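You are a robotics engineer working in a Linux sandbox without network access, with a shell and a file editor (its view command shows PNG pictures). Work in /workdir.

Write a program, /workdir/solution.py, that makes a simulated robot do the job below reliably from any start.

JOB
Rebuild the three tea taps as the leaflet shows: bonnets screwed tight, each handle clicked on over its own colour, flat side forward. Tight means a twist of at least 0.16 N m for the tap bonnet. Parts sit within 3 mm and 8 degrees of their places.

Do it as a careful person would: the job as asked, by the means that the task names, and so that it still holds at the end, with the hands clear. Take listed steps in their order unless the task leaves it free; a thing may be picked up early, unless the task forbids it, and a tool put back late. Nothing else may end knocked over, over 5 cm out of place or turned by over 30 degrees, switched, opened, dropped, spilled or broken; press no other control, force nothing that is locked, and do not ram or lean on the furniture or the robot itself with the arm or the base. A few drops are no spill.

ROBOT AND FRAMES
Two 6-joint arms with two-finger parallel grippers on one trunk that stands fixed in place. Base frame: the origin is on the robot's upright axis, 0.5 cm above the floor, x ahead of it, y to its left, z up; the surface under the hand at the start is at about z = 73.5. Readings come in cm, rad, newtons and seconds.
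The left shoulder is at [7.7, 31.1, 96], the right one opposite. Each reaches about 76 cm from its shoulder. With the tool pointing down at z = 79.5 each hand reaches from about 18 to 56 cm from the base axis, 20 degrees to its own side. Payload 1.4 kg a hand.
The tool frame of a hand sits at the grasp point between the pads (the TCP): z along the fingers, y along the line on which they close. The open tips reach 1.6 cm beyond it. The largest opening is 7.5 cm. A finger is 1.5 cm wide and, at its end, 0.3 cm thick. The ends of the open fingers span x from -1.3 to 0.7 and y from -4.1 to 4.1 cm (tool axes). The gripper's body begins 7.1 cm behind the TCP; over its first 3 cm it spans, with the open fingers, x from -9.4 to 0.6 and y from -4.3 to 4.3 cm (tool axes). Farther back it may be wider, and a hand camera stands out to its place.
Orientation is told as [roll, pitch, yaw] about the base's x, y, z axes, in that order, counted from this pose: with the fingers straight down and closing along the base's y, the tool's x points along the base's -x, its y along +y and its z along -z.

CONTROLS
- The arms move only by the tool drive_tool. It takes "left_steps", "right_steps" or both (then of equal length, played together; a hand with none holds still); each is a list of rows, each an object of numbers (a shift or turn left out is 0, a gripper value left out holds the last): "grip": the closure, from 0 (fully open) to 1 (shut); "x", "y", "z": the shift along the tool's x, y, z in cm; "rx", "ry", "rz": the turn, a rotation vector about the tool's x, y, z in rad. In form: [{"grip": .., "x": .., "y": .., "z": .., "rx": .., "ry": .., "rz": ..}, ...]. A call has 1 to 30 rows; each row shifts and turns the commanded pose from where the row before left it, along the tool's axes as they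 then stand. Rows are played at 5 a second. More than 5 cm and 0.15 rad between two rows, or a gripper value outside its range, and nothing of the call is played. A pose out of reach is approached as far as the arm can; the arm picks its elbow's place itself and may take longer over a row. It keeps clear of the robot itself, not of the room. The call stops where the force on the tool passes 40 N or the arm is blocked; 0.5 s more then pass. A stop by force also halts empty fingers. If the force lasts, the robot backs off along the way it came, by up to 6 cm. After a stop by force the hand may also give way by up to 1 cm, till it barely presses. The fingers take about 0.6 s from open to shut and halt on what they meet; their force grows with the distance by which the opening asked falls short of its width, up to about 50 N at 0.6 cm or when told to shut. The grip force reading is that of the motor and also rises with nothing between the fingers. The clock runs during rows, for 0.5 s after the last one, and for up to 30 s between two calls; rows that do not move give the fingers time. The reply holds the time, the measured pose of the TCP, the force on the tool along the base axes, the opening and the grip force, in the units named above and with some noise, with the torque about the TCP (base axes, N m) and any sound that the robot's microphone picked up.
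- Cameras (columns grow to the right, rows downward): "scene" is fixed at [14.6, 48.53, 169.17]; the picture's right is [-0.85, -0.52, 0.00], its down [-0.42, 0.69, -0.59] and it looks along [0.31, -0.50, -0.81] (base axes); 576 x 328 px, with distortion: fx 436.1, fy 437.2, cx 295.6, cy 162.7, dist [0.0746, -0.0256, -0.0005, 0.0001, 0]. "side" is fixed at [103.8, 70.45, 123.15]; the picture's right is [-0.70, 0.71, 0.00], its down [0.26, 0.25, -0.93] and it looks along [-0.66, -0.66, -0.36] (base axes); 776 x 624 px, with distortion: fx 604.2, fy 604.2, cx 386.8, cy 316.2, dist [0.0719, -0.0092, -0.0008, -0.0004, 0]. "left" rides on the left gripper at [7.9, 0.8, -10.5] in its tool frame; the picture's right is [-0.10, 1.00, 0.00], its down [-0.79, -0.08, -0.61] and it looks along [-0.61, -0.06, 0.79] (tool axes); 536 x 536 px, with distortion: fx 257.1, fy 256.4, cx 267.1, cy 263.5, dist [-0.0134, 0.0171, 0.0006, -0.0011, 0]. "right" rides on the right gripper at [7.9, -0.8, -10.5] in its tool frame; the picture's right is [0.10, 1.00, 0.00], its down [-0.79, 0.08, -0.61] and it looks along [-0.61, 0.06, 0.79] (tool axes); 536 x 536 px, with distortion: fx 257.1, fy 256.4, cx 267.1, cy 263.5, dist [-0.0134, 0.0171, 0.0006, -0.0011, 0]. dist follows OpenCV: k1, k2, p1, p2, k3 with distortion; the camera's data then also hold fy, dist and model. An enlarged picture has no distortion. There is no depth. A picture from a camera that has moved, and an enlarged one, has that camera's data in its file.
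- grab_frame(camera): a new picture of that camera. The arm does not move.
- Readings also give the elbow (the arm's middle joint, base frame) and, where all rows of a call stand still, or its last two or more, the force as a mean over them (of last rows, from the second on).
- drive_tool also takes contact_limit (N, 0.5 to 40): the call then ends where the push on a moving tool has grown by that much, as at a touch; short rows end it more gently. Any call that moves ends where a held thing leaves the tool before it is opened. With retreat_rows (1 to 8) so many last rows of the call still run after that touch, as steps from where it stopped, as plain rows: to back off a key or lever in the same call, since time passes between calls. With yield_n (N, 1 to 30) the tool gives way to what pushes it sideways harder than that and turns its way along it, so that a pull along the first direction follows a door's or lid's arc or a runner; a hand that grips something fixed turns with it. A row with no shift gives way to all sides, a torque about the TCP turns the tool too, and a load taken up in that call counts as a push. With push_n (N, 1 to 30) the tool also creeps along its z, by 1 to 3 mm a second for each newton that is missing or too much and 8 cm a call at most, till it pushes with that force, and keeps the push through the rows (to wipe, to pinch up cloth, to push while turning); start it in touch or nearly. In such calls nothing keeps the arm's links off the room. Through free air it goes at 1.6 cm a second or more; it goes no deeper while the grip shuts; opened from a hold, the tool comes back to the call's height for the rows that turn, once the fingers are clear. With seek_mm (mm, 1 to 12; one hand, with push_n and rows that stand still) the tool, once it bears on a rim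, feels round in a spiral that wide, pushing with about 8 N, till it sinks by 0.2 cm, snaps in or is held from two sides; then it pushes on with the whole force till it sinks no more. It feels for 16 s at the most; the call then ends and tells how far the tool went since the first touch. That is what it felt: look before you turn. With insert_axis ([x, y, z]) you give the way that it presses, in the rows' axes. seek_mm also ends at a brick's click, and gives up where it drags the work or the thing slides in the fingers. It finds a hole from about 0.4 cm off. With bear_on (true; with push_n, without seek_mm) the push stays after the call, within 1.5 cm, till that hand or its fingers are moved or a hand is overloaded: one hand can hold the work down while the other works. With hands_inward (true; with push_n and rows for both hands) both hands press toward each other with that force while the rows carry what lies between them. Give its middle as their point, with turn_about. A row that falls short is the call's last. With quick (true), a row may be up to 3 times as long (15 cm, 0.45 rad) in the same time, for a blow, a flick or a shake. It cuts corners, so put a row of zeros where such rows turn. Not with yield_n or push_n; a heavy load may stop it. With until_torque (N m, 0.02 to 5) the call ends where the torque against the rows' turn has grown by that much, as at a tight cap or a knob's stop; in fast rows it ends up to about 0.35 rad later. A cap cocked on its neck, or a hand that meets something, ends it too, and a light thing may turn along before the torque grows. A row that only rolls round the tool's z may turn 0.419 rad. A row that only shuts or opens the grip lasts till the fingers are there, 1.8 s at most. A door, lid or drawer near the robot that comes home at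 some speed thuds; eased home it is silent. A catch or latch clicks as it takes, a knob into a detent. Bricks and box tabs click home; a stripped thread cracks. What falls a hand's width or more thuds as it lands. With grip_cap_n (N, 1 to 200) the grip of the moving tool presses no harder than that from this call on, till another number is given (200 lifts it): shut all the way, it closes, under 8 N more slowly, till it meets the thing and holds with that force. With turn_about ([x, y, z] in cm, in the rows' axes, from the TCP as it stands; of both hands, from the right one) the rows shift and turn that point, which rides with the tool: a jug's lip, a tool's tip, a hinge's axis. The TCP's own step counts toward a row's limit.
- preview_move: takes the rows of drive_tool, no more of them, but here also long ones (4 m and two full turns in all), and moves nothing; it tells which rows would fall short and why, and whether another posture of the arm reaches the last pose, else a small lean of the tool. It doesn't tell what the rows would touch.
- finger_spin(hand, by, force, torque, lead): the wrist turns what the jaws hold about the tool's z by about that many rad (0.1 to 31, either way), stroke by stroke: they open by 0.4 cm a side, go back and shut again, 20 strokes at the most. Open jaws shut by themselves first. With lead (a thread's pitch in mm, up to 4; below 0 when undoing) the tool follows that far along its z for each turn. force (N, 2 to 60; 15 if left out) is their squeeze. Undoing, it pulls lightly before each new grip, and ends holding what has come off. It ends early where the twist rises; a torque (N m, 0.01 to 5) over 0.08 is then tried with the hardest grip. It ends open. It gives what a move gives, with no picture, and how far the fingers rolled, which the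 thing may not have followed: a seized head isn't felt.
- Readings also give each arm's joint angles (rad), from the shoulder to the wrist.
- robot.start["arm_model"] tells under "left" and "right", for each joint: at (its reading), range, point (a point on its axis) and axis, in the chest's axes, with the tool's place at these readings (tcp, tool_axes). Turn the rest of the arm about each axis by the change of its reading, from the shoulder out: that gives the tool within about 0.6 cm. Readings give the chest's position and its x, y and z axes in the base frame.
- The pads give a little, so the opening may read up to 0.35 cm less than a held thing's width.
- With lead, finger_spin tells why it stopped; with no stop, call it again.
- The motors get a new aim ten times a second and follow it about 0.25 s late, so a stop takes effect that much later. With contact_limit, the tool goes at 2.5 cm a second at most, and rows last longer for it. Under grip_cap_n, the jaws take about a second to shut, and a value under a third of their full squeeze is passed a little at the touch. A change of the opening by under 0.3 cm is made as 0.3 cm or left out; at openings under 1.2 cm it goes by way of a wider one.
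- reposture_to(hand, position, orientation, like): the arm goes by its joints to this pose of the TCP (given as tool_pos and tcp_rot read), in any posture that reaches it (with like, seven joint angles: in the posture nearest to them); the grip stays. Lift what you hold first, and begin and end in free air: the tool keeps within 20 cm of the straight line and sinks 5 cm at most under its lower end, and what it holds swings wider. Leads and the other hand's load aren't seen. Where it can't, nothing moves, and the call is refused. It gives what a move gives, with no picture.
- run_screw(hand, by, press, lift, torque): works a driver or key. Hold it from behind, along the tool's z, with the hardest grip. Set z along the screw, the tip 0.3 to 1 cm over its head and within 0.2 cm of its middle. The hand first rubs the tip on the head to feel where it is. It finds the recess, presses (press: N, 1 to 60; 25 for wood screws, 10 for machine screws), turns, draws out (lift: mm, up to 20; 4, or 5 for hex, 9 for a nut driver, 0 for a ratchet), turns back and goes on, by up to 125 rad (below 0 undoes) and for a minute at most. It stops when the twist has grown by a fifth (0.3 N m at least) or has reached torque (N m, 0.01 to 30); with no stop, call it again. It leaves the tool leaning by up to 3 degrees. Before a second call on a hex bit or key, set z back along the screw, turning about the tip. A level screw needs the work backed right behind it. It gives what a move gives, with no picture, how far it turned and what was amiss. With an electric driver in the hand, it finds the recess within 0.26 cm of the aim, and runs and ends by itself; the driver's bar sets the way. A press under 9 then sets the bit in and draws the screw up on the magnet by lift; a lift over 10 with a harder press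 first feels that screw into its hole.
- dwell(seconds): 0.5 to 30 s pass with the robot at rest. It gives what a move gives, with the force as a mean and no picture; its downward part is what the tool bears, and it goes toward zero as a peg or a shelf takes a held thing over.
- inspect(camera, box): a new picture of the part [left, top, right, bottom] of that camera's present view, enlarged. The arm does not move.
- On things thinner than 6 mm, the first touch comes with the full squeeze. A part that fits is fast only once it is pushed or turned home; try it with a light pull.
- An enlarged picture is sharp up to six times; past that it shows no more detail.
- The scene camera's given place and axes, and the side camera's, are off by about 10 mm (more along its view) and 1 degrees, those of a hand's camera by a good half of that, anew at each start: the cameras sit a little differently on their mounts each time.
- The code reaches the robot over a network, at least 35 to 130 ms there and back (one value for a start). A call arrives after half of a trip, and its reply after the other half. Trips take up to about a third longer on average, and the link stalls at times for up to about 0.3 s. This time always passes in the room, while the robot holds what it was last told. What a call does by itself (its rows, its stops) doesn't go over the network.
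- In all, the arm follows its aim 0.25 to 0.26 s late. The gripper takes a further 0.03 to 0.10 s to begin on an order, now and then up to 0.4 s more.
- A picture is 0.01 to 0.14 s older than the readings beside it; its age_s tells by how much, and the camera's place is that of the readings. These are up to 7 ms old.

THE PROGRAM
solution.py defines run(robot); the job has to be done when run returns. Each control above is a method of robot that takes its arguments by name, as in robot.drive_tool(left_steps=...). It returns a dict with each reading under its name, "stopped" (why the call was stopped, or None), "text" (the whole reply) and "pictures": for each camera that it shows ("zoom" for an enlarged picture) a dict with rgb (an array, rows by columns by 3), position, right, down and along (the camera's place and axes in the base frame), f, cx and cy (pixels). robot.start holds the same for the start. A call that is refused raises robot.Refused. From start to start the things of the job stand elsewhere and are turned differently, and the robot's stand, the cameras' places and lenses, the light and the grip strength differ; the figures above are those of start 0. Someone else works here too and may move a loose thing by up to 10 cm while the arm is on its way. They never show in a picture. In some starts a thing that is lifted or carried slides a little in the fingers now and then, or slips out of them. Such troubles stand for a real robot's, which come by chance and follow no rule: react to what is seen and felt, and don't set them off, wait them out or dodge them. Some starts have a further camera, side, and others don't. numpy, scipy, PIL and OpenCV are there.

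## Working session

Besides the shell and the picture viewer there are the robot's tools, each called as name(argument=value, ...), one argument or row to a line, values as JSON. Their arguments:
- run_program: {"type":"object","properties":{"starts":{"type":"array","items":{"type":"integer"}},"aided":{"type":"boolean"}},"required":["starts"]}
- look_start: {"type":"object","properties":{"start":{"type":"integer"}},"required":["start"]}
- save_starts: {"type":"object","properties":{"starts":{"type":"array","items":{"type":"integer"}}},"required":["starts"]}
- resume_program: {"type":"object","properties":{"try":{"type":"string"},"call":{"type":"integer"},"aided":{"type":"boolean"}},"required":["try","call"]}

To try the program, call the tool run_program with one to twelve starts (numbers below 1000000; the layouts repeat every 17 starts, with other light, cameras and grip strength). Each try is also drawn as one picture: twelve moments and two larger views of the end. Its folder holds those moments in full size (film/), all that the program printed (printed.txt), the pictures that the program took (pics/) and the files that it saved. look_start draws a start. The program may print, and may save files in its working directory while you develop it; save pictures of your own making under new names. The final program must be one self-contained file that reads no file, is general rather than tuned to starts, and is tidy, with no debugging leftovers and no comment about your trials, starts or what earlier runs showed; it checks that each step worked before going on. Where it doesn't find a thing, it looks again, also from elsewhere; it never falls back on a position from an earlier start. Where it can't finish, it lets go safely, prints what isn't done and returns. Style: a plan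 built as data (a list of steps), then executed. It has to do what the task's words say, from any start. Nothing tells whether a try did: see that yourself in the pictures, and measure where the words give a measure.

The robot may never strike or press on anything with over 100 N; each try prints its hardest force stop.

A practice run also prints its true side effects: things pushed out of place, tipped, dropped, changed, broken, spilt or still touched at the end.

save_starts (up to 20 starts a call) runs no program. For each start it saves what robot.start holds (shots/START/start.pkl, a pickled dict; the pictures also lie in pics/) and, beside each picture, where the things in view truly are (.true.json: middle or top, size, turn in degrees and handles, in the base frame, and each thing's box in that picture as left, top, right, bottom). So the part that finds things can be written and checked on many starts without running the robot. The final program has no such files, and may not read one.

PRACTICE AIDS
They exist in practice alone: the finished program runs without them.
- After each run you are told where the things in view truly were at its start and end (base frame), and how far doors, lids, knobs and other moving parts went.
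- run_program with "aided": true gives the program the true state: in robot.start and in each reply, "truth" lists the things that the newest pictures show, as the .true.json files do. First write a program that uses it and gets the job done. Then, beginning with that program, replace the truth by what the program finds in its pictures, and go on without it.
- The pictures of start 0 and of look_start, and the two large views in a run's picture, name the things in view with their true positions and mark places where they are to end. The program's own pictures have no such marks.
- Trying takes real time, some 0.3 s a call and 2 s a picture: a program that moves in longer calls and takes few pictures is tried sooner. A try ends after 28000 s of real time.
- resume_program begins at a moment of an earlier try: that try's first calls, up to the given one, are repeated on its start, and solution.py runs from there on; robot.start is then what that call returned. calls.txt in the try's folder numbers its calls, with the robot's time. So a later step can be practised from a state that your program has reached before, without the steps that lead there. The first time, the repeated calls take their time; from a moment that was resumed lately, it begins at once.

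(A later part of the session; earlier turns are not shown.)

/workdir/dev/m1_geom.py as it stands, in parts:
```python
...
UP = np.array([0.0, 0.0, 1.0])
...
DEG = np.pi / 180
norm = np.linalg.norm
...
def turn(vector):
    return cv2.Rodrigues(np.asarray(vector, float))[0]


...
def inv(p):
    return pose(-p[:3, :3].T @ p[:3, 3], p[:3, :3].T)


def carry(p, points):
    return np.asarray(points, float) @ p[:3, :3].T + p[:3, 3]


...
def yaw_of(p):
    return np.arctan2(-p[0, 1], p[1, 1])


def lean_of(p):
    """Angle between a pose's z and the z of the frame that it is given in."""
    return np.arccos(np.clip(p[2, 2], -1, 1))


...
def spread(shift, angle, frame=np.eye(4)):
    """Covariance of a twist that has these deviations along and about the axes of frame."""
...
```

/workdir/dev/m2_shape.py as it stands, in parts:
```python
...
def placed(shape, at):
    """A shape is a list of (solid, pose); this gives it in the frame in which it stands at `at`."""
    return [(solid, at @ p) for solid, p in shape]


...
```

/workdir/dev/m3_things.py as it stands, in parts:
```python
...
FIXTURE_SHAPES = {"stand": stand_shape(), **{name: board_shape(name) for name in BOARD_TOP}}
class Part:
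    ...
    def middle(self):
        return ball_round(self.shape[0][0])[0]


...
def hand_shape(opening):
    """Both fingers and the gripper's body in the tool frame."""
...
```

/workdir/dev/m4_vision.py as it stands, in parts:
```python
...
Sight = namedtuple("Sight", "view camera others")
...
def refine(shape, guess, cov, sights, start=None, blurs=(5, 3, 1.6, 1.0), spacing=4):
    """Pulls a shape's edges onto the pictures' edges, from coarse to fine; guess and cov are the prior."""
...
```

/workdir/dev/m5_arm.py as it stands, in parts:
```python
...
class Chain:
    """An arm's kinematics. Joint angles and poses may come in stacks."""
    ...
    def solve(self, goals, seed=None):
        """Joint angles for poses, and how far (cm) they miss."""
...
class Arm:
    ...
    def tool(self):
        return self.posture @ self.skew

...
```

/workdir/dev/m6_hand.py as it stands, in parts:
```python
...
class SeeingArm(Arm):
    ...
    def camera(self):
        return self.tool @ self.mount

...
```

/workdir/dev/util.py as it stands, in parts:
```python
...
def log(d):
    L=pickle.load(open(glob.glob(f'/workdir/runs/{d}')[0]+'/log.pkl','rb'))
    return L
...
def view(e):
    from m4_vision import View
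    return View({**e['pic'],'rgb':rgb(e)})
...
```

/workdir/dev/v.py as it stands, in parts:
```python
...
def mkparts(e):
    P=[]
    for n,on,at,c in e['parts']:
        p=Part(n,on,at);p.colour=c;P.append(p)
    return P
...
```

View /workdir/tmp/a.png

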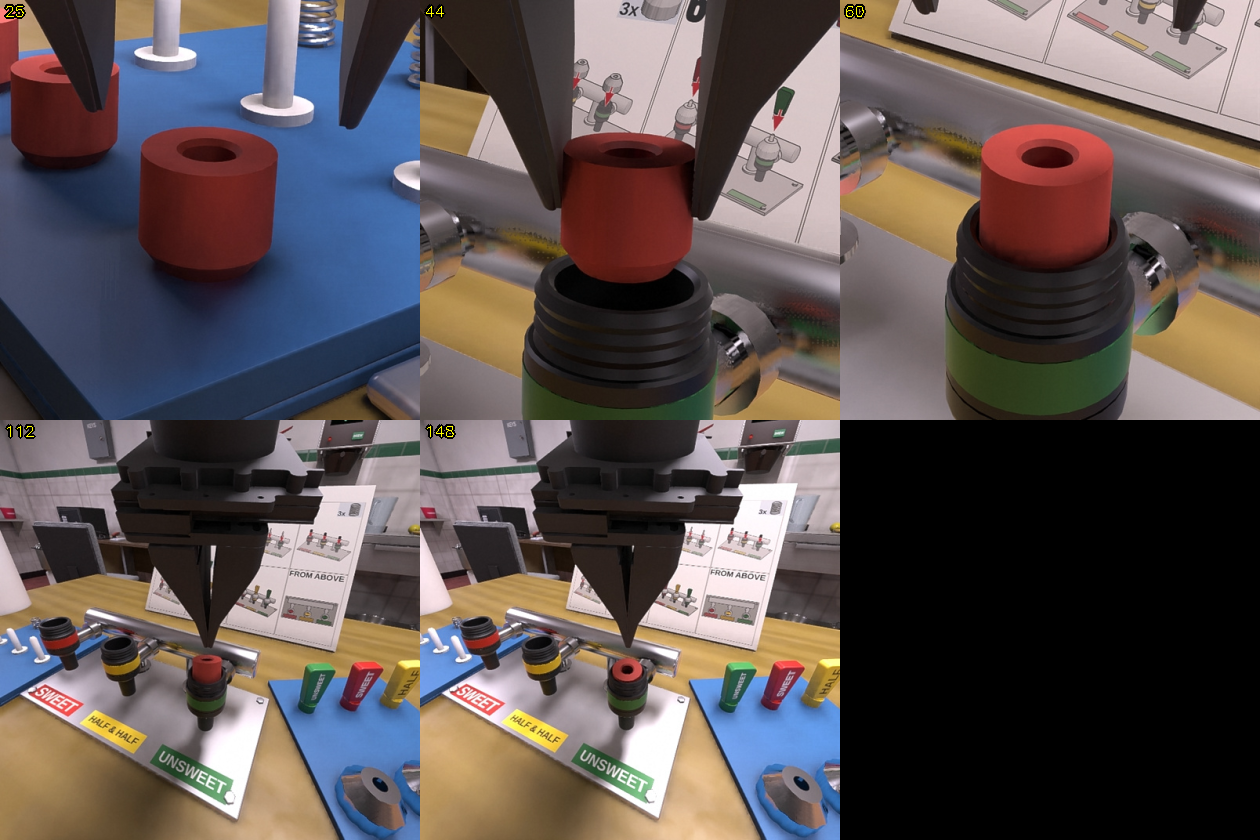

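```bash
cd /workdir && cat > dev/brief.py <<'E'
"""brief.py RUN... : one line per step"""
import sys,re,glob
only=[a[1:] for a in sys.argv[1:] if a[0]=='+']
for pat in [a for a in sys.argv[1:] if a[0]!='+']:
  for d in sorted(glob.glob(f'/workdir/runs/{pat}')):
    print('==',d.split('/')[-1]);line=''
    def flush():
        if line and (not only or any(o in line for o in only)): print(re.sub(r'\[ ','[',re.sub(' +',' ',line)).replace('0.','.'))
    for l in open(d+'/out.txt'):
        w=l.split()
        if not w: continue
        if w[0]=='STEP': flush();line=f'{w[3]} {w[4]} {w[5]} {w[6]}'+(f' #{w[8]}' if w[8]!='0' else '')+':'
        elif w[0]=='tw': line+=' %d'%round(100*float(w[6]))
        elif w[0]=='STROKE': line+=' |'+w[1]+':'
        elif w[0]=='push': line+=' p'+w[2]
        elif w[0]=='wig': line+=' w'+w[2]
        elif w[0]=='look' and float(w[3])<.45: line+=f' LOOK{w[1]}={w[3]}'
        elif w[0]=='examine': m=re.search(r' (\d\.\d\d) (\d+) moved',l);line+=' e'+m.group(1)
        elif w[0]=='!!': line+=' !!'+' '.join(w[3:])[:70].replace('None','')
        elif w[0].isupper() or w[0] in('askew','Traceback'): line+=' '+l.strip().replace(' True','')
    flush()
E
python3 dev/brief.py 011_start0 011_start1 011_start15 +stem +spring +bonnet +handle
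```

```text
== 011_start0Traceback (most recent call last):
  File "/workdir/dev/brief.py", line 17, in <module>
    elif w[0]=='look' and float(w[3])<.45: line+=f' LOOK{w[1]}={w[3]}'
                          ~~~~~^^^^^^
ValueError: could not convert string to float: 'board'
```

```bash
cd /workdir && sed -i "s/w=l.split()/w=l.replace(' board','').split()/" dev/brief.py; python3 dev/brief.py 011_start0 011_start1 011_start15 +stem +spring +bonnet +handle
```

```text
== 011_start0
434 fit stem yellow: FETCH left 3 [33. -1.] .29 e.80 e.79 e.72 e.75 LOWERED stem yellow 0 0 -.05 e.76 e.83 NOW [-.03 .03 9.04] 1.78 -29.89
474 fit stem red: FETCH left 4 [28. -2.] .18 e.80 e.79 e.68 e.75 LOWERED stem red 0 0 .05 e.77 e.80 NOW [.01 9.57 9.12] 1.98 -1.08
514 fit spring yellow: FETCH left 6 [33. -1.] .29 e.56 e.55 e.59 e.52 LOWERED spring yellow 0 0 -.15 e.47 e.26 NOW False [. . 9.38] .00 -29.93 TROUBLE 558 the spring did not stay in the yellow tap
559 fit spring yellow #1: LOST spring [-. . 9.38] SCENE 573 FETCH left 7 [33. -1.] .31 e.56 e.54 e.59 e.52 LOWERED spring yellow 0 0 1.69 e.46 LOWERED spring yellow 0 0 1.63 e.48 LOWERED spring yellow .20 0 1.59 e.47 LOWERED spring yellow -.20 0 2.15 e.49 LOWERED spring yellow 0 .20 1.97 e.53 LOWERED spring yellow 0 -.20 1.55 e.52 LOWERED spring yellow .40 0 .07 e.40 !! thud e.35 NOW [-.01 -. 9.3 ] 2.74 -28.53
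780 fit spring red: FETCH left 8 [28. -2.] .20 e.56 e.58 e.62 e.59 LOWERED spring red 0 0 .06 e.46 e.52 NOW [.05 9.52 9.35] 1.09 -19.46
821 fit bonnet red: FETCH right 9 [33. -3.] .38 e.59 e.55 e.52 e.52 LOWERED bonnet red 0 0 .03 e.48 e.51 NOW [-.01 9.47 9.42] .25 7.01
867 tighten bonnet red: EASIEST left [28. 1.] .23 e.50 |9.44: 5 10 8 5 9 6 e.54 |9.41: 10 9 7 5 8 11 e.50 |9.30: 4 6 5 6 5 10 e.51 |9.25: 5 4 3 8 6 6 e.52 |9.14: 6 10 5 2 4 2 e.51 |9.06: 13 5 10 5 10 10 e.51 |8.91: 10 4 6 12 6 9 e.47 |8.86: 8 8 15 7 8 21 e.53 |8.77: 34 66 e.47 TIGHT [-.05 9.51 8.81] .24
1021 fit bonnet yellow: FETCH right 10 [23. -3.] .21 e.51 e.58 e.48 e.49 LOWERED bonnet yellow 0 0 .07 e.49 e.41 NOW [-.02 -.02 9.41] .32 59.93
1064 tighten bonnet yellow: EASIEST right [28. 8.] .25 e.54 |9.43: 9 7 9 2 8 8 e.52 |9.30: 5 6 7 7 4 8 e.54 |9.22: 7 9 -3 5 7 7 e.54 |9.15: 6 7 10 5 3 8 e.54 |9.09: 11 8 8 10 7 1 e.53 |9.01: 5 10 8 10 7 3 e.53 |8.94: 5 6 7 10 9 11 e.54 |8.83: 5 7 5 7 14 31 e.54 |8.72: 54 55 e.49 TIGHT [-.03 -.03 8.74] .19
1239 fit handle red: FETCH right 13 [38. .] .57 e.64 e.47 e.57 e.53 LOWERED handle red 0 0 1.33 e.54 LOWERED handle red 0 0 .10 e.52 e.62 NOW [.02 9.53 11.96] .54 19.46
1301 click handle red: EASIEST left [33. .] .48 e.68 e.63 askew 18.58 .42 [.04 9.52 11.91] e.69 askew .29 .80 [-.02 9.51 11.92] p6 p8 p10 p12 p14 !! snap p16 e.69 e.72 CLICKED [.03 9.48 11.79] .61 -.07
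1333 fit handle yellow: FETCH right 14 [38. .] .41 e.65 e.52 e.63 e.66 LOWERED handle yellow 0 0 -.02 e.67 e.67 NOW [.02 .01 11.91] .58 11.34
1370 click handle yellow: EASIEST right [33. .] .38 e.67 e.63 askew 11.55 1.27 [.02 .05 11.93] e.67 askew -.09 .40 [.06 .03 11.94] p6 p8 p10 p12 p14 p16 !! snap p18 e.69 e.69 CLICKED [-.04 -.04 11.79] .55 -.48 END calls 1407 cpu 109.17
== 011_start1
570 fit stem yellow: FETCH left 3 [38. .] .37 e.77 e.79 e.68 e.69 LOWERED stem yellow 0 0 .38 e.65 e.70 NOW [-.04 .05 9.47] .34 -39.99
610 fit spring yellow: FETCH left 6 [38. .] .37 e.53 e.48 e.49 e.50 LOWERED spring yellow 0 0 .26 e.42 e.38 NOW [.08 .05 9.61] 2.35 -3.26
656 fit bonnet yellow: FETCH right 9 [23. 4.] .25 e.57 e.57 e.46 e.46 LOWERED bonnet yellow 0 0 .12 e.47 e.45 NOW [-.04 -.02 9.43] .27 -9.99
701 tighten bonnet yellow: EASIEST right [28. 8.] .19 e.51 |9.50: 6 14 9 3 8 6 e.53 |9.33: 12 9 6 -2 5 7 e.55 |9.25: 5 8 5 4 9 e.54 |9.15: 9 7 9 7 9 10 e.52 |9.11: 8 9 5 7 6 9 e.52 |9.02: 8 12 13 12 13 10 e.52 |8.96: 8 8 10 10 9 11 e.54 |8.87: 12 10 12 13 7 23 e.51 |8.83: 30 36 50 e.49 TIGHT [-.01 -.03 8.82] .46
852 fit handle yellow: FETCH right 14 [28. .] .27 e.69 e.56 e.55 e.53 LOWERED handle yellow 0 0 .02 e.56 e.66 NOW [.06 .04 11.93] .16 2.76
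889 click handle yellow: EASIEST right [33. .] .28 e.62 e.55 askew 21.58 2.63 [.42 .24 11.63] e.62 askew -.62 2.87 [.03 .05 11.99] e.65 askew -.61 .54 [.03 .02 11.95] p6 p8 p10 p12 p14 !! snap p16 e.62 e.69 CLICKED [-. -.03 11.81] .40 -.27 END calls 927 cpu 71.99
== 011_start15
465 fit stem green: FETCH left 3 [43. 4.] .37 e.79 e.73 e.71 e.70 LOWERED stem green 0 0 .59 e.69 LOWERED stem green 0 0 .55 e.70 LOWERED stem green .20 0 .40 e.69 LOWERED stem green -.20 0 .39 e.61 e.77 NOW [-.06 -9.45 9.3 ] 2.62 -89.97
571 fit stem red: FETCH left 4 [23. 3.] .12 e.77 e.78 e.56 e.76 LOWERED stem red 0 0 .07 e.83 e.78 NOW [-.01 9.56 9.12] 1.95 -59.89
610 fit spring green: FETCH left 6 [43. 3.] .39 e.50 e.49 e.52 e.50 LOWERED spring green 0 0 3.84 e.53 LOWERED spring green 0 0 3.87 e.55 LOWERED spring green .20 0 3.90 e.56 LOWERED spring green -.20 0 .06 e.51 e.36 NOW [-.03 -9.49 9.51] 3.03 -91.62
699 fit spring red: FETCH left 7 [23. 2.] .12 e.54 e.56 e.59 e.57 LOWERED spring red 0 0 -.03 e.45 e.54 NOW [-.1 9.52 9.08] 1.18 -53.56
743 fit bonnet red: FETCH right 10 [38. .] .45 e.51 e.54 e.52 e.53 LOWERED bonnet red 0 0 -.08 e.46 LOOK781=.44 e.47 NOW [-.02 9.47 9.46] .66 39.93
783 tighten bonnet red: EASIEST left [18. 2.] .19 e.47 |9.45: 7 7 2 6 5 7 e.51 |9.30: 5 7 4 7 9 8 e.50 |9.24: 7 7 4 8 6 9 e.50 |9.14: 8 10 9 4 8 0 e.51 |9.04: 5 7 5 10 5 10 e.51 |8.97: 7 8 5 4 8 3 e.50 |8.84: 5 6 3 7 6 5 e.50 |8.75: 7 6 9 10 18 24 31 31 e.53 |8.76: 47 48 e.45 TIGHT [-.03 9.5 8.79] .02
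927 fit bonnet green: FETCH right 11 [23. -1.] .12 e.53 e.56 e.45 e.44 LOWERED bonnet green 0 0 -.04 e.43 e.47 NOW [-.02 -9.48 9.39] .21 29.96
971 tighten bonnet green: EASIEST right [23. 7.] .18 e.51 |9.34: 11 4 4 8 9 7 e.48 |9.26: 11 4 8 7 6 11 e.52 |9.08: 6 5 5 7 8 6 e.51 |9.00: 4 4 8 8 4 5 e.50 |8.86: 9 10 7 7 7 7 e.50 |8.69: 6 1 2 6 5 8 e.49 |8.59: 11 6 11 11 8 12 e.50 |8.45: 8 7 8 7 13 23 e.50 |8.31: 26 39 e.48 TIGHT [-.02 -9.52 8.42] 1.34
1122 fit handle red: FETCH right 13 [43. .] .57 e.70 e.53 e.63 e.63 LOWERED handle red 0 0 .17 e.61 e.73 NOW [-.05 9.5 11.99] .29 22.97
1164 click handle red: EASIEST left [28. .] .39 e.68 e.55 askew 22.93 .83 [-.1 9.47 12.05] e.64 askew .74 1.08 [.06 9.53 11.91] p6 p8 p10 p12 p14 !! snap p16 e.63 e.72 CLICKED [.04 9.49 11.79] .34 .25
1194 fit handle green: FETCH right 12 [38. .] .19 e.62 e.49 e.49 e.47 LOWERED handle green 0 0 .04 e.51 e.61 NOW [.08 -9.46 11.92] .06 12.05
1238 click handle green: EASIEST right [28. .] .18 e.59 e.53 askew 11.73 .37 [.09 -9.46 11.9 ] e.53 askew .57 .66 [.1 -9.48 11.91] p6 p8 p10 p12 p14 !! snap p16 e.43 e.54 CLICKED [.06 -9.5 11.77] .17 -.33 END calls 1276 cpu 102.64
```

```bash
cd /workdir && awk '/call 852/,0' runs/011_start1/out.txt | grep -E 'look|examine|askew|closed' | cut -c1-200 | tail -22; echo; awk '/call 971/,/call 1122/' runs/011_start15/out.txt | grep -E 'look|examine' | cut -c1-200 | head -30;  python3 dev/v.py 011_start15 985 1050 1120 1121 011_start0 558 011_start1 888 -h 420 -c 3
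```

```text
   look 883 stand 0.54 656 shift [-0.01 -0.02 -0.08] [-0.07  0.15  0.  ]
   examine 884 handle right 0.56 203 moved [-0.01 -0.01 -0.01] [-0.26  0.62 -0.06] TRUE [50.8, -8.4, 88.3] tilt 1 yaw -76.0 d [ 0.7 -0.6 -0.7]
   look 887 stand 0.56 604 shift [-0.04 -0.06  0.09] [ 0.05 -0.19  0.03]
   examine 888 handle stand 0.66 250 moved [ 0.06  0.05 -0.01] [-0.16 -0.05  0.7 ] TRUE [50.8, -8.4, 88.3] tilt 0 yaw -76.0 d [ 0.7 -0.6 -0.6]
   look 890 stand 0.56 524 shift [ 0.11 -0.02 -0.22] [-0.4  -0.19 -0.06]
   look 892 stand 0.56 613 shift [0.01 0.03 0.03] [-0.11  0.09  0.05]
   examine 893 handle stand 0.62 254 moved [0.04 0.02 0.08] [ 0.18 -0.02  1.37] TRUE [50.8, -8.4, 88.3] tilt 0 yaw -76.0 d [ 0.8 -0.6 -0.7]
   look 895 stand 0.56 726 shift [ 0.    0.04 -0.05] [ 0.11  0.05 -0.07]
   closed 897 2.77 [-0.02  0.02 -0.04]
   look 898 stand 0.56 711 shift [-0.03  0.04  0.02] [-0.04 -0.02 -0.04]
   examine 899 handle right 0.55 155 moved [ 0.19  0.11 -0.38] [ 1.08 -2.32 -0.57] TRUE [50.8, -8.4, 88.3] tilt 0 yaw -76.0 d [ 1.  -0.4 -1.1]
   askew 21.58 2.63 [ 0.42  0.24 11.63]
   look 901 stand 0.54 654 shift [-0.18 -0.11  0.22] [-1.16 -1.01  0.48]
   examine 902 handle right 0.62 212 moved [-0.22 -0.02  0.33] [-0.17  2.53 -0.08] TRUE [50.9, -8.5, 88.3] tilt 3 yaw -98.0 d [ 0.6 -0.6 -0.5]
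   askew -0.62 2.87 [ 0.03  0.05 11.99]
   look 904 stand 0.56 635 shift [ 0.07 -0.02 -0.  ] [-0.18 -0.15 -0.04]
   examine 905 handle right 0.65 210 moved [-0.03 -0.01  0.01] [-0.05 -0.35 -0.62] TRUE [50.8, -8.5, 88.3] tilt 0 yaw -98.0 d [ 0.6 -0.6 -0.6]
   askew -0.61 0.54 [ 0.03  0.02 11.95]
   look 914 stand 0.55 646 shift [-0.01 -0.03 -0.03] [ 0.01  0.09 -0.11]
   examine 915 handle right 0.62 172 moved [-0.03 -0.01  0.  ] [-0.07  0.61 -0.73] TRUE [50.8, -8.5, 88.1] tilt 0 yaw -97.0 d [ 0.6 -0.6 -0.5]
   look 918 stand 0.56 566 shift [0.04 0.   0.08] [-0.03  0.07  0.08]
   examine 919 handle stand 0.69 213 moved [ 0.    0.   -0.02] [-0.24  0.16  0.55] TRUE [50.8, -8.5, 88.1] tilt 0 yaw -97.0 d [ 0.6 -0.6 -0.4]

   look 972 stand 0.58 627 shift [-0.1   0.08  0.09] [1.74 1.31 0.03]
   look 974 stand 0.59 620 shift [-0.02 -0.01  0.03] [ 0.03 -0.11 -0.1 ]
   examine 975 bonnet stand 0.51 450 moved [ 0.    0.04 -0.05] [ 0.18 -0.16  0.  ] TRUE [50.8, -10.1, 83.9] tilt 0 yaw -55.0 d [ 0.1 -0.1 -0.3]
   look 977 stand 0.56 599 shift [-0.05 -0.05 -0.01] [-0.15 -0.04 -0.12]
   examine 989 bonnet stand 0.48 491 moved [ 0.04  0.12 -0.08] [ 0.51 -0.06 -0.  ] TRUE [50.8, -10.1, 83.9] tilt 0 yaw -143.0 d [ 0.1 -0.1 -0.4]
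   look 994 stand 0.55 623 shift [0.02 0.06 0.09] [ 0.1  -0.04 -0.04]
   examine 1006 bonnet stand 0.52 493 moved [ 0.02  0.03 -0.18] [ 0.25 -0.09  0.  ] TRUE [50.8, -10.1, 83.8] tilt 0 yaw 129.0 d [ 0.1 -0.1 -0.4]
   look 1010 stand 0.53 627 shift [-0.   -0.01  0.01] [-0.33  0.02  0.06]
   examine 1023 bonnet stand 0.51 493 moved [-0.01  0.06 -0.08] [ 0.56 -0.09 -0.  ] TRUE [50.8, -10.1, 83.7] tilt 0 yaw 40.0 d [ 0.1 -0.1 -0.3]
   look 1027 stand 0.51 633 shift [0.01 0.   0.07] [-0.02 -0.11  0.09]
   examine 1039 bonnet stand 0.50 485 moved [ 0.    0.07 -0.14] [ 0.61 -0.04 -0.  ] TRUE [50.8, -10.1, 83.6] tilt 0 yaw -49.0 d [ 0.1 -0.1 -0.3]
   look 1044 stand 0.50 631 shift [-0.    0.02  0.06] [-0.28  0.04  0.05]
   examine 1056 bonnet stand 0.50 487 moved [ 0.01  0.08 -0.17] [ 0.8  -0.03  0.  ] TRUE [50.8, -10.1, 83.6] tilt 0 yaw -138.0 d [ 0.1 -0.  -0.4]
   look 1059 stand 0.49 626 shift [-0.06  0.03  0.05] [-0.22  0.06  0.01]
   examine 1071 bonnet stand 0.49 491 moved [ 0.08  0.   -0.11] [ 1.1  -0.17  0.  ] TRUE [50.8, -10.1, 83.5] tilt 0 yaw 133.0 d [ 0.1 -0.1 -0.3]
   look 1077 stand 0.48 618 shift [ 0.06 -0.01  0.06] [-0.12 -0.11  0.02]
   examine 1090 bonnet stand 0.50 463 moved [-0.02  0.06 -0.14] [ 1.21 -0.08 -0.  ] TRUE [50.8, -10.1, 83.4] tilt 0 yaw 45.0 d [ 0.1 -0.  -0.3]
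   look 1094 stand 0.47 627 shift [-0.01 -0.02  0.07] [-0.2   0.    0.07]
   examine 1106 bonnet stand 0.50 455 moved [ 0.01  0.07 -0.15] [ 1.37  0.04 -0.  ] TRUE [50.8, -10.1, 83.3] tilt 0 yaw -42.0 d [ 0.1 -0.  -0.3]
   look 1112 stand 0.46 628 shift [-0.01  0.04  0.05] [-0.16  0.07 -0.05]
   look 1120 stand 0.50 617 shift [ 0.17  0.08 -0.17] [-0.47  0.45 -0.26]
   examine 1121 bonnet stand 0.48 437 moved [-0.04 -0.05  0.12] [ 1.17 -0.64 -0.  ] TRUE [50.8, -10.1, 83.3] tilt 0 yaw -51.0 d [ 0.2 -0.1 -0.3]
```

View /workdir/tmp/a.png

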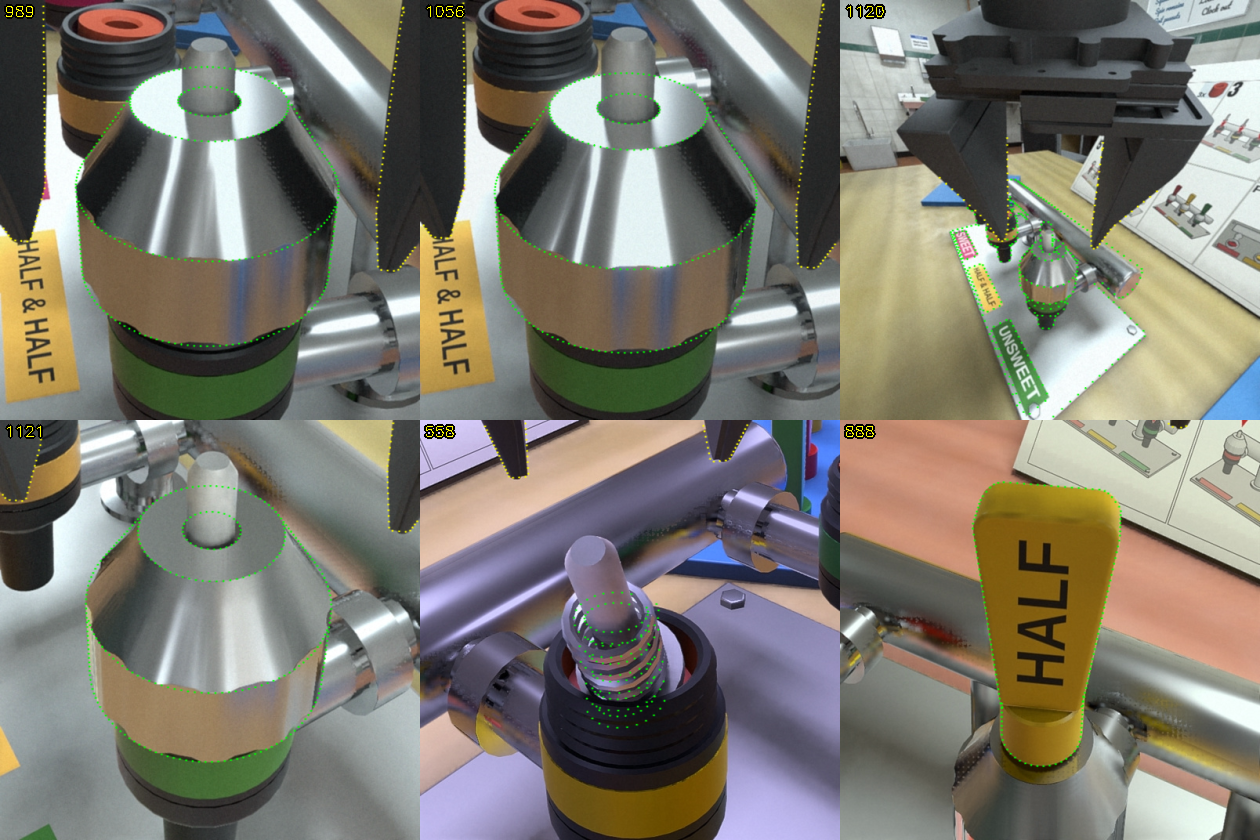

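```bash
cd /workdir && sed -i "s/.replace('0.','.'))/.replace(' 0.',' .').replace('e0.','e.').replace('-0.','-.').replace('[0.','[.'))/" dev/brief.py && cat > dev/offl.py <<'E'
import sys;sys.path.insert(0,'/workdir/dev')
from v import *
def sight_of(e,but):
    P=mkparts(e);tool=e['read']@e['skew'];o=placed(hand_shape(round(e['w'],1)),tool)
    fr={**e['places'],e['side']:tool}
    for n,at in e['places'].items():
        if n!=but: o+=placed(FIXTURE_SHAPES[n],at)
    for k,p in enumerate(P):
        if k!=but and p.on in fr and p.on!=but: o+=placed(p.shape,fr[p.on]@p.at)
    return Sight(view(e),tool@e['mount'],o),P,fr
def exams(pat):
    for d in sorted(glob.glob('/workdir/runs/'+pat)):
        L=log(d.split('/')[-1])
        for i,e in enumerate(L):
            if e['kind']=='pic' and e['fits'] and isinstance(e['fits'][0][0],int): yield d.split('/')[-1],i,e,e['fits'][0][0]
E
cat > tmp/q.py <<'E'
import sys;sys.path.insert(0,'/workdir/dev')
from offl import *
R={}
for run,i,e,k in exams('011*'):
    s,P,fr=sight_of(e,k);p=P[k];g=fr[p.on]@p.at
    if p.on=='stand': continue
    f=refine(p.shape,e['fits'][0][1],spread(2,.02),[s],blurs=(3,2,1.5,1,1,.8))
    c=s.camera[:3,3];d0=norm(carry(g,p.middle)-c);d1=norm(carry(f.pose,p.middle)-c)
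    R.setdefault((p.name,'board' in p.on),{}).setdefault(run[9:],[]).append(round(100*(d1/d0-1),1))
for k,v in sorted(R.items()): print(k,{a:[float(x) for x in b[:6]] for a,b in v.items()})
E
OMP_NUM_THREADS=1 python3 tmp/q.py; python3 dev/v.py 011_start1 899 902 011_start34 25 32 44 60 -h 420 -c 3
```

```text
('bonnet', False) {'0': [1.0, -0.4, -0.0, 0.2, 0.1, -0.1], '1': [-0.2, 0.0, 0.0, 0.3], '15': [1.3, -0.6, 0.0, -2.0, -0.0, -0.1]}
('bonnet', True) {'0': [-0.7, -0.8], '1': [-0.5], '15': [-0.8, -0.6]}
('handle', False) {'0': [-0.4, -0.8, -1.0, 1.2, 0.6, 0.0], '1': [3.4, -3.2, -0.2, -0.1, 2.5, -2.6], '15': [-0.4, 0.8, -0.5, -0.1, -1.9, 1.0]}
('handle', True) {'0': [-0.2, -0.4], '1': [0.3], '15': [-0.1, -0.0]}
('plug', False) {'0': [3.9, -0.2, -0.5, 4.9, 3.1, 1.1], '1': [2.0, -0.2, 0.2, -3.9, 3.8, 1.3], '12': [3.0, -0.4, -0.8, 0.1, 4.4, -0.2], '15': [5.0, -1.2, -0.4, -1.7, 2.5, 1.5], '3': [3.1, 2.2, 0.6, 4.2, 3.2, 0.4], '34': [3.5, -0.3, -0.3, 4.0, 2.9, 0.3]}
('plug', True) {'0': [-0.3, -0.3, -0.0], '1': [-0.2, -0.2, -0.1], '12': [-0.1, -0.4, -0.1], '15': [0.1, -0.1, -0.4], '3': [-0.2, -0.2, -0.1], '34': [-0.3, -0.2, -0.0]}
('spring', False) {'0': [0.0, -0.7, -0.3, -0.4, 0.3, -0.9], '1': [-0.6, -0.3, 0.7, 0.7], '15': [-0.3, 0.3, -0.2, -0.2, -0.2, 0.1]}
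('spring', True) {'0': [-0.1, -0.0, -0.1], '1': [0.1], '15': [-1.4, 0.1]}
('stem', False) {'0': [0.1, -0.0, -0.2, -1.1, -0.0, -0.3], '1': [-0.1, 0.3, -0.1, -1.3], '15': [0.1, -0.4, 0.0, 0.0, -0.0, -0.0]}
('stem', True) {'0': [-0.6, 0.5], '1': [-0.7], '15': [-0.5, -0.8]}
```

View /workdir/tmp/a.png

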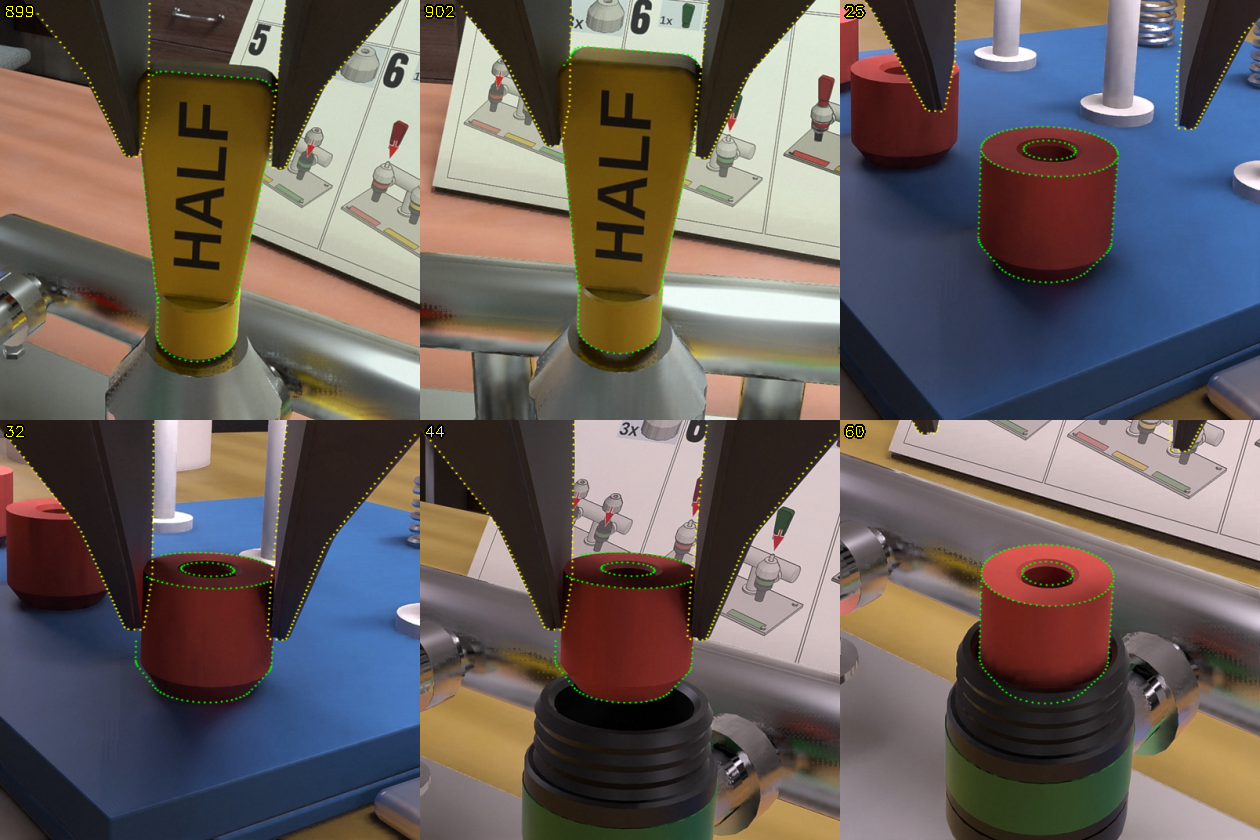

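```bash
cd /workdir && cat > dev/bias.py <<'E'
"""believed minus true offset (ahead, aside; mm) of held parts from the tap axis"""
import sys;sys.path.insert(0,'/workdir/dev')
from offl import *
for d in sorted(glob.glob('/workdir/runs/'+sys.argv[1])):
    L=log(d.split('/')[-1]);taps={};out={}
    for e in L:
        if e['kind']=='pic' and 'stand' in e['places'] and not any(p[1]==e['side'] for p in e['parts']):
            for t in e['truth']:
                c=carry(inv(e['places']['stand']),t['centre'])
                if ('plug' in t['name'] or 'bonnet' in t['name']) and c[2]>6 and t['tilt']<2: taps.setdefault(round(c[1]/9.5),[]).append(t['centre'][:2])
    for i,e in enumerate(L):
        if e['kind']=='pic' and e['fits'] and isinstance(e['fits'][0][0],int):
            p=mkparts(e)[e['fits'][0][0]];c=carry(e['fits'][0][1],p.middle);S=e['places']['stand'];l=carry(inv(S),c);k=round(l[1]/9.5)
            if p.on==e['side'] and k in taps and np.hypot(l[0],l[1]-9.5*k)<.6 and p.kind.clear<l[2]-p.middle[2]<p.kind.clear+1.2:
                t=min([t for t in e['truth'] if p.name in t['name']],key=lambda t:norm(c-t['centre']))
                err=(c-carry(S,(0,9.5*k,0)))[:2]-(np.array(t['centre'][:2])-np.mean(taps[k],0));T=e['read']@e['skew']
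                out.setdefault(p.name,{}).setdefault(k,'%s%d(%.1f,%.1f)'%(e['side'][0],180-lean_of(T)/DEG,*(10*err@turn(UP*yaw_of(T))[:2,:2])))
    print(d.split('_')[-1],' | '.join(n+' '+' '.join(v.values()) for n,v in out.items()))
E
OMP_NUM_THREADS=1 python3 dev/bias.py '011*'; awk '/call 610/,/call 699/' runs/011_start15/out.txt | cut -c1-180 | head -32
```

```text
start0 plug r37(0.4,0.2) l28(1.2,-0.0) l22(0.8,-0.7) | stem l33(0.3,0.1) l28(0.3,-0.2) | spring l32(-1.4,-0.3) l28(-0.3,-0.0) | bonnet r32(-0.1,0.2) r22(-0.2,0.1) | handle r39(-2.5,0.2) r37(0.3,-0.7)
start1 plug r33(0.6,0.9) l33(0.7,-0.8) l27(1.5,0.5) | stem l37(0.2,0.2) | spring l38(-0.3,0.3) | bonnet r22(-0.5,-0.1) | handle r27(-0.2,0.0)
start12 plug l43(-0.2,0.7) l32(1.7,0.7) l23(1.5,0.1)
start15 plug l42(-0.6,-1.1) l28(2.7,0.5) l17(1.2,-0.3) | stem l43(-0.5,-0.3) l22(0.4,0.4) | spring l42(-2.3,-0.5) l23(-0.1,-0.1) | bonnet r37(0.3,-0.6) r23(-0.2,0.3) | handle r43(0.6,0.4) r36(0.0,-0.6)
start3 plug l33(-0.3,-0.8) l22(1.1,0.4) l13(0.6,0.7)
start34 plug r38(-0.5,0.1) l27(1.7,-0.6) l23(0.5,-0.3)
STEP 10 call 610 fit spring green attempt 0
   FETCH left 6 [43. 30.] 0.39
   look 611 drain board 0.61 315 shift [ 0.01  0.02 -0.05] [0.5  0.93 0.33]
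   look 613 drain board 0.64 368 shift [-0.01  0.17  0.07] [ 0.21 -0.38  0.08]
   servo miss [0.12 0.24 0.27]
   look 616 drain board 0.66 349 shift [ 0.05 -0.06  0.04] [ 0.06  0.01 -0.16]
   servo miss [ 0.13 -0.13  0.19]
   examine 617 spring drain board 0.50 310 moved [-0.21  0.04 -0.  ] [-0.05  0.04 -1.65] TRUE [61.3, 31.5, 75.2] tilt 0 yaw -117.0 d [ 0.2  0.1 -0.3]
   look 620 drain board 0.58 372 shift [-0.03  0.05 -0.04] [-0.2   0.04  0.45]
   servo miss [-0.03 -0.   -0.21]
   closed 622 1.49 [0.02 0.01 0.23]
   look 623 drain board 0.61 370 shift [0.01 0.03 0.07] [0.11 0.02 0.08]
   examine 624 spring left 0.49 311 moved [-0.01  0.02  0.07] [0.47 0.28 0.02] TRUE [61.3, 31.5, 75.2] tilt 0 yaw -117.0 d [ 0.1  0.2 -0.2]
   look 627 stand 0.59 275 shift [0.23 0.16 0.09] [-1.41  0.25  0.14]
   examine 628 spring left 0.52 311 moved [ 0.   -0.04 -0.  ] [-1.76 -0.41  0.24] TRUE [50.5, -10.6, 89.8] tilt 0 yaw -166.0 d [ 0.3  0.3 -0. ]
   look 635 stand 0.53 402 shift [-0.07 -0.17  0.03] [ 0.17  0.15 -0.03]
   servo miss [ 0.01 -0.22  0.14]
   look 642 stand 0.53 401 shift [ 0.03 -0.    0.01] [0.07 0.02 0.07]
   servo miss [ 0.08 -0.11  0.13]
   look 644 stand 0.51 395 shift [ 0.05 -0.02  0.01] [ 0.01  0.04 -0.15]
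   servo miss [-0.02 -0.02  0.01]
   examine 645 spring left 0.50 309 moved [-0.02  0.01  0.  ] [0.29 0.24 0.16] TRUE [51.0, -10.2, 87.4] tilt 1 yaw -166.0 d [0.2 0.2 0.1]
      lower 646 0 [ 0.22 -0.23  3.93] [ 1.5 -1.5  1.9] 1.49
      lower 647 1.50 [ 0.16 -0.16  3.83] [ 1.2 -1.   2.1] 1.49
      lower 648 3.00 [ 0.13 -0.16  3.74] [-2.5  1.3  3.4] 1.49
      lower 649 4.50 [ 0.1  -0.11  3.68] [-1.3  0.2  4.8] 1.49
   LOWERED spring green 0 0 3.84
   look 652 stand 0.53 378 shift [-0.05  0.03 -0.04] [ 0.02 -0.   -0.07]
   servo miss [-0.04  0.08 -0.12]
   examine 653 spring left 0.53 312 moved [-0.01  0.01  0.01] [0.56 0.45 0.06] TRUE [51.0, -10.3, 87.5] tilt 1 yaw -166.0 d [0.1 0.2 0.1]
      lower 654 0 [ 0.15 -0.19  3.99] [ 1.8 -1.2  0.7] 1.49
      lower 655 0 [ 0.14 -0.18  3.96] [ 1.3 -1.2  0.4] 1.49
```

```bash
cd /workdir && cat > dev/lag.py <<'E'
import sys;sys.path.insert(0,'/workdir/dev')
from offl import *
import m5_arm as A
import re
D=[]
for d in sorted(glob.glob('/workdir/runs/'+sys.argv[1])):
    L=log(d.split('/')[-1]);st=pickle.loads(pickle.load(open(d+'/snaps.pkl','rb'))[0])[3]
    busy=set()
    for l in open(d+'/out.txt'):
        w=l.split()
        if w and w[0] in('lower','tw','push','wig'): busy|={int(w[1]),int(w[1])+1}
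    for side in('left','right'):
        C=A.Chain(st,side);M=[(i,e) for i,e in enumerate(L) if e['kind']=='move' and e['side']==side]
        q=np.array([e['q'] for i,e in M]);qa=C.solve(np.array([e['aim'] for i,e in M]))[0];sag=np.array([e['sag'] for i,e in M])
        ok=np.array([i not in busy for i,e in M])[1:];dq=np.diff(q,axis=0)*1e3;e=(qa-q)[1:]*1e3
        if ok.sum()<60: continue
        D.append((d,side,q,qa,sag,ok,[i for i,e in M]))
        o=[]
        for j in range(6):
            p,m=e[ok&(dq[:,j]>1.5),j],e[ok&(dq[:,j]<-1.5),j]
            o.append('%4.1f/%5.1f(%.1f)'%((np.median(p)-np.median(m))/2,(np.median(p)+np.median(m))/2,(p.std()+m.std())/2))
        print(d[-7:],side[0],ok.sum(),' '.join(o))
pickle.dump(D,open('/workdir/tmp/lag.pkl','wb'))
E
OMP_NUM_THREADS=1 python3 dev/lag.py '011*'; python3 - <<'E'
import pickle,numpy as np
np.set_printoptions(precision=1,suppress=True,linewidth=200)
D=pickle.load(open('/workdir/tmp/lag.pkl','rb'))
d,side,q,qa,sag,ok,I=[x for x in D if x[0].endswith('15') and x[1]=='left'][0]
k0=I.index(629)
for k in range(k0,k0+14): print(I[k],'dq',(q[k]-q[k-1])*1e3,'cmd',(qa[k]-sag[k]-q[k-1])*1e3,'left',(qa[k]-sag[k]-q[k])*1e3,'sag',sag[k,1:4]*1e3)
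E
```

```text
_start0 l 262  6.8/ -0.1(2.5) 12.1/ -0.4(9.0)  5.6/  1.2(10.1)  5.8/ -4.0(8.7)  6.7/ -0.1(3.8)  4.4/ -0.1(4.0)
_start0 r 277  7.5/  1.7(2.8) 12.4/ -1.3(8.5)  6.9/  3.9(10.8)  6.2/ -6.7(8.8)  6.4/  1.6(3.9)  3.6/  2.6(4.8)
_start1 l 113  8.0/ -1.1(1.8) 13.0/  1.1(6.0)  8.5/ -0.5(8.7)  6.8/ -2.2(6.7)  5.8/ -1.4(4.2)  3.2/ -2.3(3.8)
_start1 r 211  6.7/  0.8(2.5) 11.5/ -1.2(9.5)  7.7/  3.1(10.2)  4.4/ -2.5(7.1)  6.8/  0.7(4.3)  3.5/  0.3(3.7)
start12 l 161  5.8/  0.1(2.0) 12.2/  0.8(15.1)  7.3/ -7.1(11.8)  6.8/  1.8(8.4)  6.5/  0.8(3.7)  2.4/  0.6(3.2)
start12 r 93  8.0/ -1.1(2.2) 12.9/ -3.1(6.4)  6.0/  5.7(8.5)  3.9/ -4.8(6.5)  5.8/  0.7(2.6)  2.0/  0.3(3.9)
start15 l 253  5.5/  2.1(2.8) 12.9/  0.5(8.1)  6.9/ -1.3(10.8)  5.4/ -4.1(7.8)  5.9/  1.3(3.9)  3.1/  2.0(3.6)
start15 r 236  7.6/  1.1(3.8) 12.3/ -5.6(11.5)  6.5/  4.3(14.6)  5.8/ -0.4(8.9)  5.4/  3.3(3.9)  3.0/  1.2(4.3)
_start3 l 141  7.1/ -0.7(2.0) 11.1/ -1.3(7.5)  7.7/ -5.6(8.2)  4.9/  2.5(8.0)  7.6/ -1.6(4.6)  4.1/ -3.0(3.7)
_start3 r 60  4.4/  3.8(3.4) 10.0/ -1.0(7.3)  5.3/ -3.3(7.1)  3.5/ -0.4(4.7)  5.2/ -0.3(2.9)  3.0/  0.9(3.0)
start34 l 104  7.1/ -2.0(2.9) 11.0/ -1.1(7.2)  7.9/ -1.9(10.5)  4.8/  0.7(7.4)  4.7/  0.1(4.1)  1.8/ -1.1(3.8)
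start34 r 104  7.4/ -2.7(3.3) 11.2/ -3.6(8.0)  6.9/ -2.0(9.8)  7.0/  3.4(7.8)  5.7/ -1.1(2.9)  2.1/ -1.7(4.0)
629 dq [-14.3  20.9  47.5 -58.3  -8.5  -8.7] cmd [-17.2  36.2  58.8 -71.  -11.  -12.9] left [ -2.9  15.3  11.3 -12.7  -2.5  -4.2] sag [ 0.4 -5.5 -1. ]
630 dq [ 0.7 -1.1  1.5 -4.2  7.5  1.1] cmd [  9.5  -0.9  10.8 -12.7  12.4   4.9] left [ 8.8  0.2  9.3 -8.5  4.9  3.7] sag [ 0.4 -4.4 -2.5]
631 dq [ 3.3  0.5  5.9 -1.  -1.8  0.5] cmd [ 8.2  7.   7.7 -3.4 -9.1  1.4] left [ 5.   6.5  1.8 -2.3 -7.3  0.8] sag [ 0.7 -3.8 -2.8]
632 dq [ 0.  -0.9  1.6 -0.7 -0.2 -0.2] cmd [ -1.6   3.7 -10.9   0.8  -3.9  -0.5] left [ -1.6   4.6 -12.6   1.5  -3.8  -0.3] sag [ 0.8 -4.9 -2.7]
633 dq [ 0.  -0.2 -0.4  0.6  0.   0.2] cmd [ -1.6   9.7 -13.1   3.6  -3.3   0.2] left [ -1.6   9.9 -12.7   3.   -3.3  -0. ] sag [ 1.3 -6.5 -2.5]
634 dq [ 0.   0.5 -0.  -0.5  0.   0.1] cmd [ -1.6  10.9 -12.7   1.2  -3.3  -0.5] left [ -1.6  10.4 -12.6   1.7  -3.3  -0.6] sag [ 1.8 -8.  -2.4]
636 dq [ 1.   1.7 -4.7  4.9  0.   2. ] cmd [  8.5  22.4 -26.1  19.9   5.1   5.1] left [  7.5  20.7 -21.4  15.    5.1   3.1] sag [ 2.1 -9.4 -2.1]
637 dq [  1.    8.9 -22.6  11.6   0.5  -0.6] cmd [  6.4  20.7 -21.4  15.    5.1  -1.1] left [ 5.4 11.8  1.3  3.4  4.6 -0.5] sag [  3.7 -12.4   0. ]
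638 dq [ 0.  -4.   1.9 -6.9  0.   1.2] cmd [  3.5 -18.   16.7 -11.9   3.4   1. ] left [  3.5 -14.   14.8  -5.    3.4  -0.2] sag [ 2.6 -9.8 -1.3]
639 dq [ 0.   3.2  0.2  3.7  0.  -2.4] cmd [ 3.5  2.9 14.8  8.7  3.4 -2.9] left [ 3.5 -0.3 14.6  4.9  3.4 -0.4] sag [ 2.7 -7.6 -0.5]
640 dq [ 0.  -2.   9.  -8.   0.   1.1] cmd [  3.5 -15.8  14.6  -4.8   3.4   4.9] left [  3.5 -13.8   5.7   3.2   3.4   3.8] sag [ 1.9 -5.5 -0.9]
641 dq [ 0.   0.8 -3.2 12.5  0.4 -0.5] cmd [ 3.5 -5.8 -7.4 14.5  3.4  1.6] left [ 3.5 -6.6 -4.2  2.   3.   2.1] sag [ 1.6 -6.2  1.2]
643 dq [ 0.   0.8 -3.1 -4.8  0.4  0.4] cmd [  3.6   4.  -10.9  -6.7   6.7   4.7] left [ 3.6  3.2 -7.8 -1.9  6.4  4.3] sag [ 1.2 -5.8 -0.5]
646 dq [  0.   -6.6  28.5 -47.6  -3.8  -1.2] cmd [ -2.2   6.9  21.8 -26.  -11.9  -8.3] left [-2.2 13.5 -6.7 21.6 -8.1 -7. ] sag [ 1.1 -6.   0.4]
```

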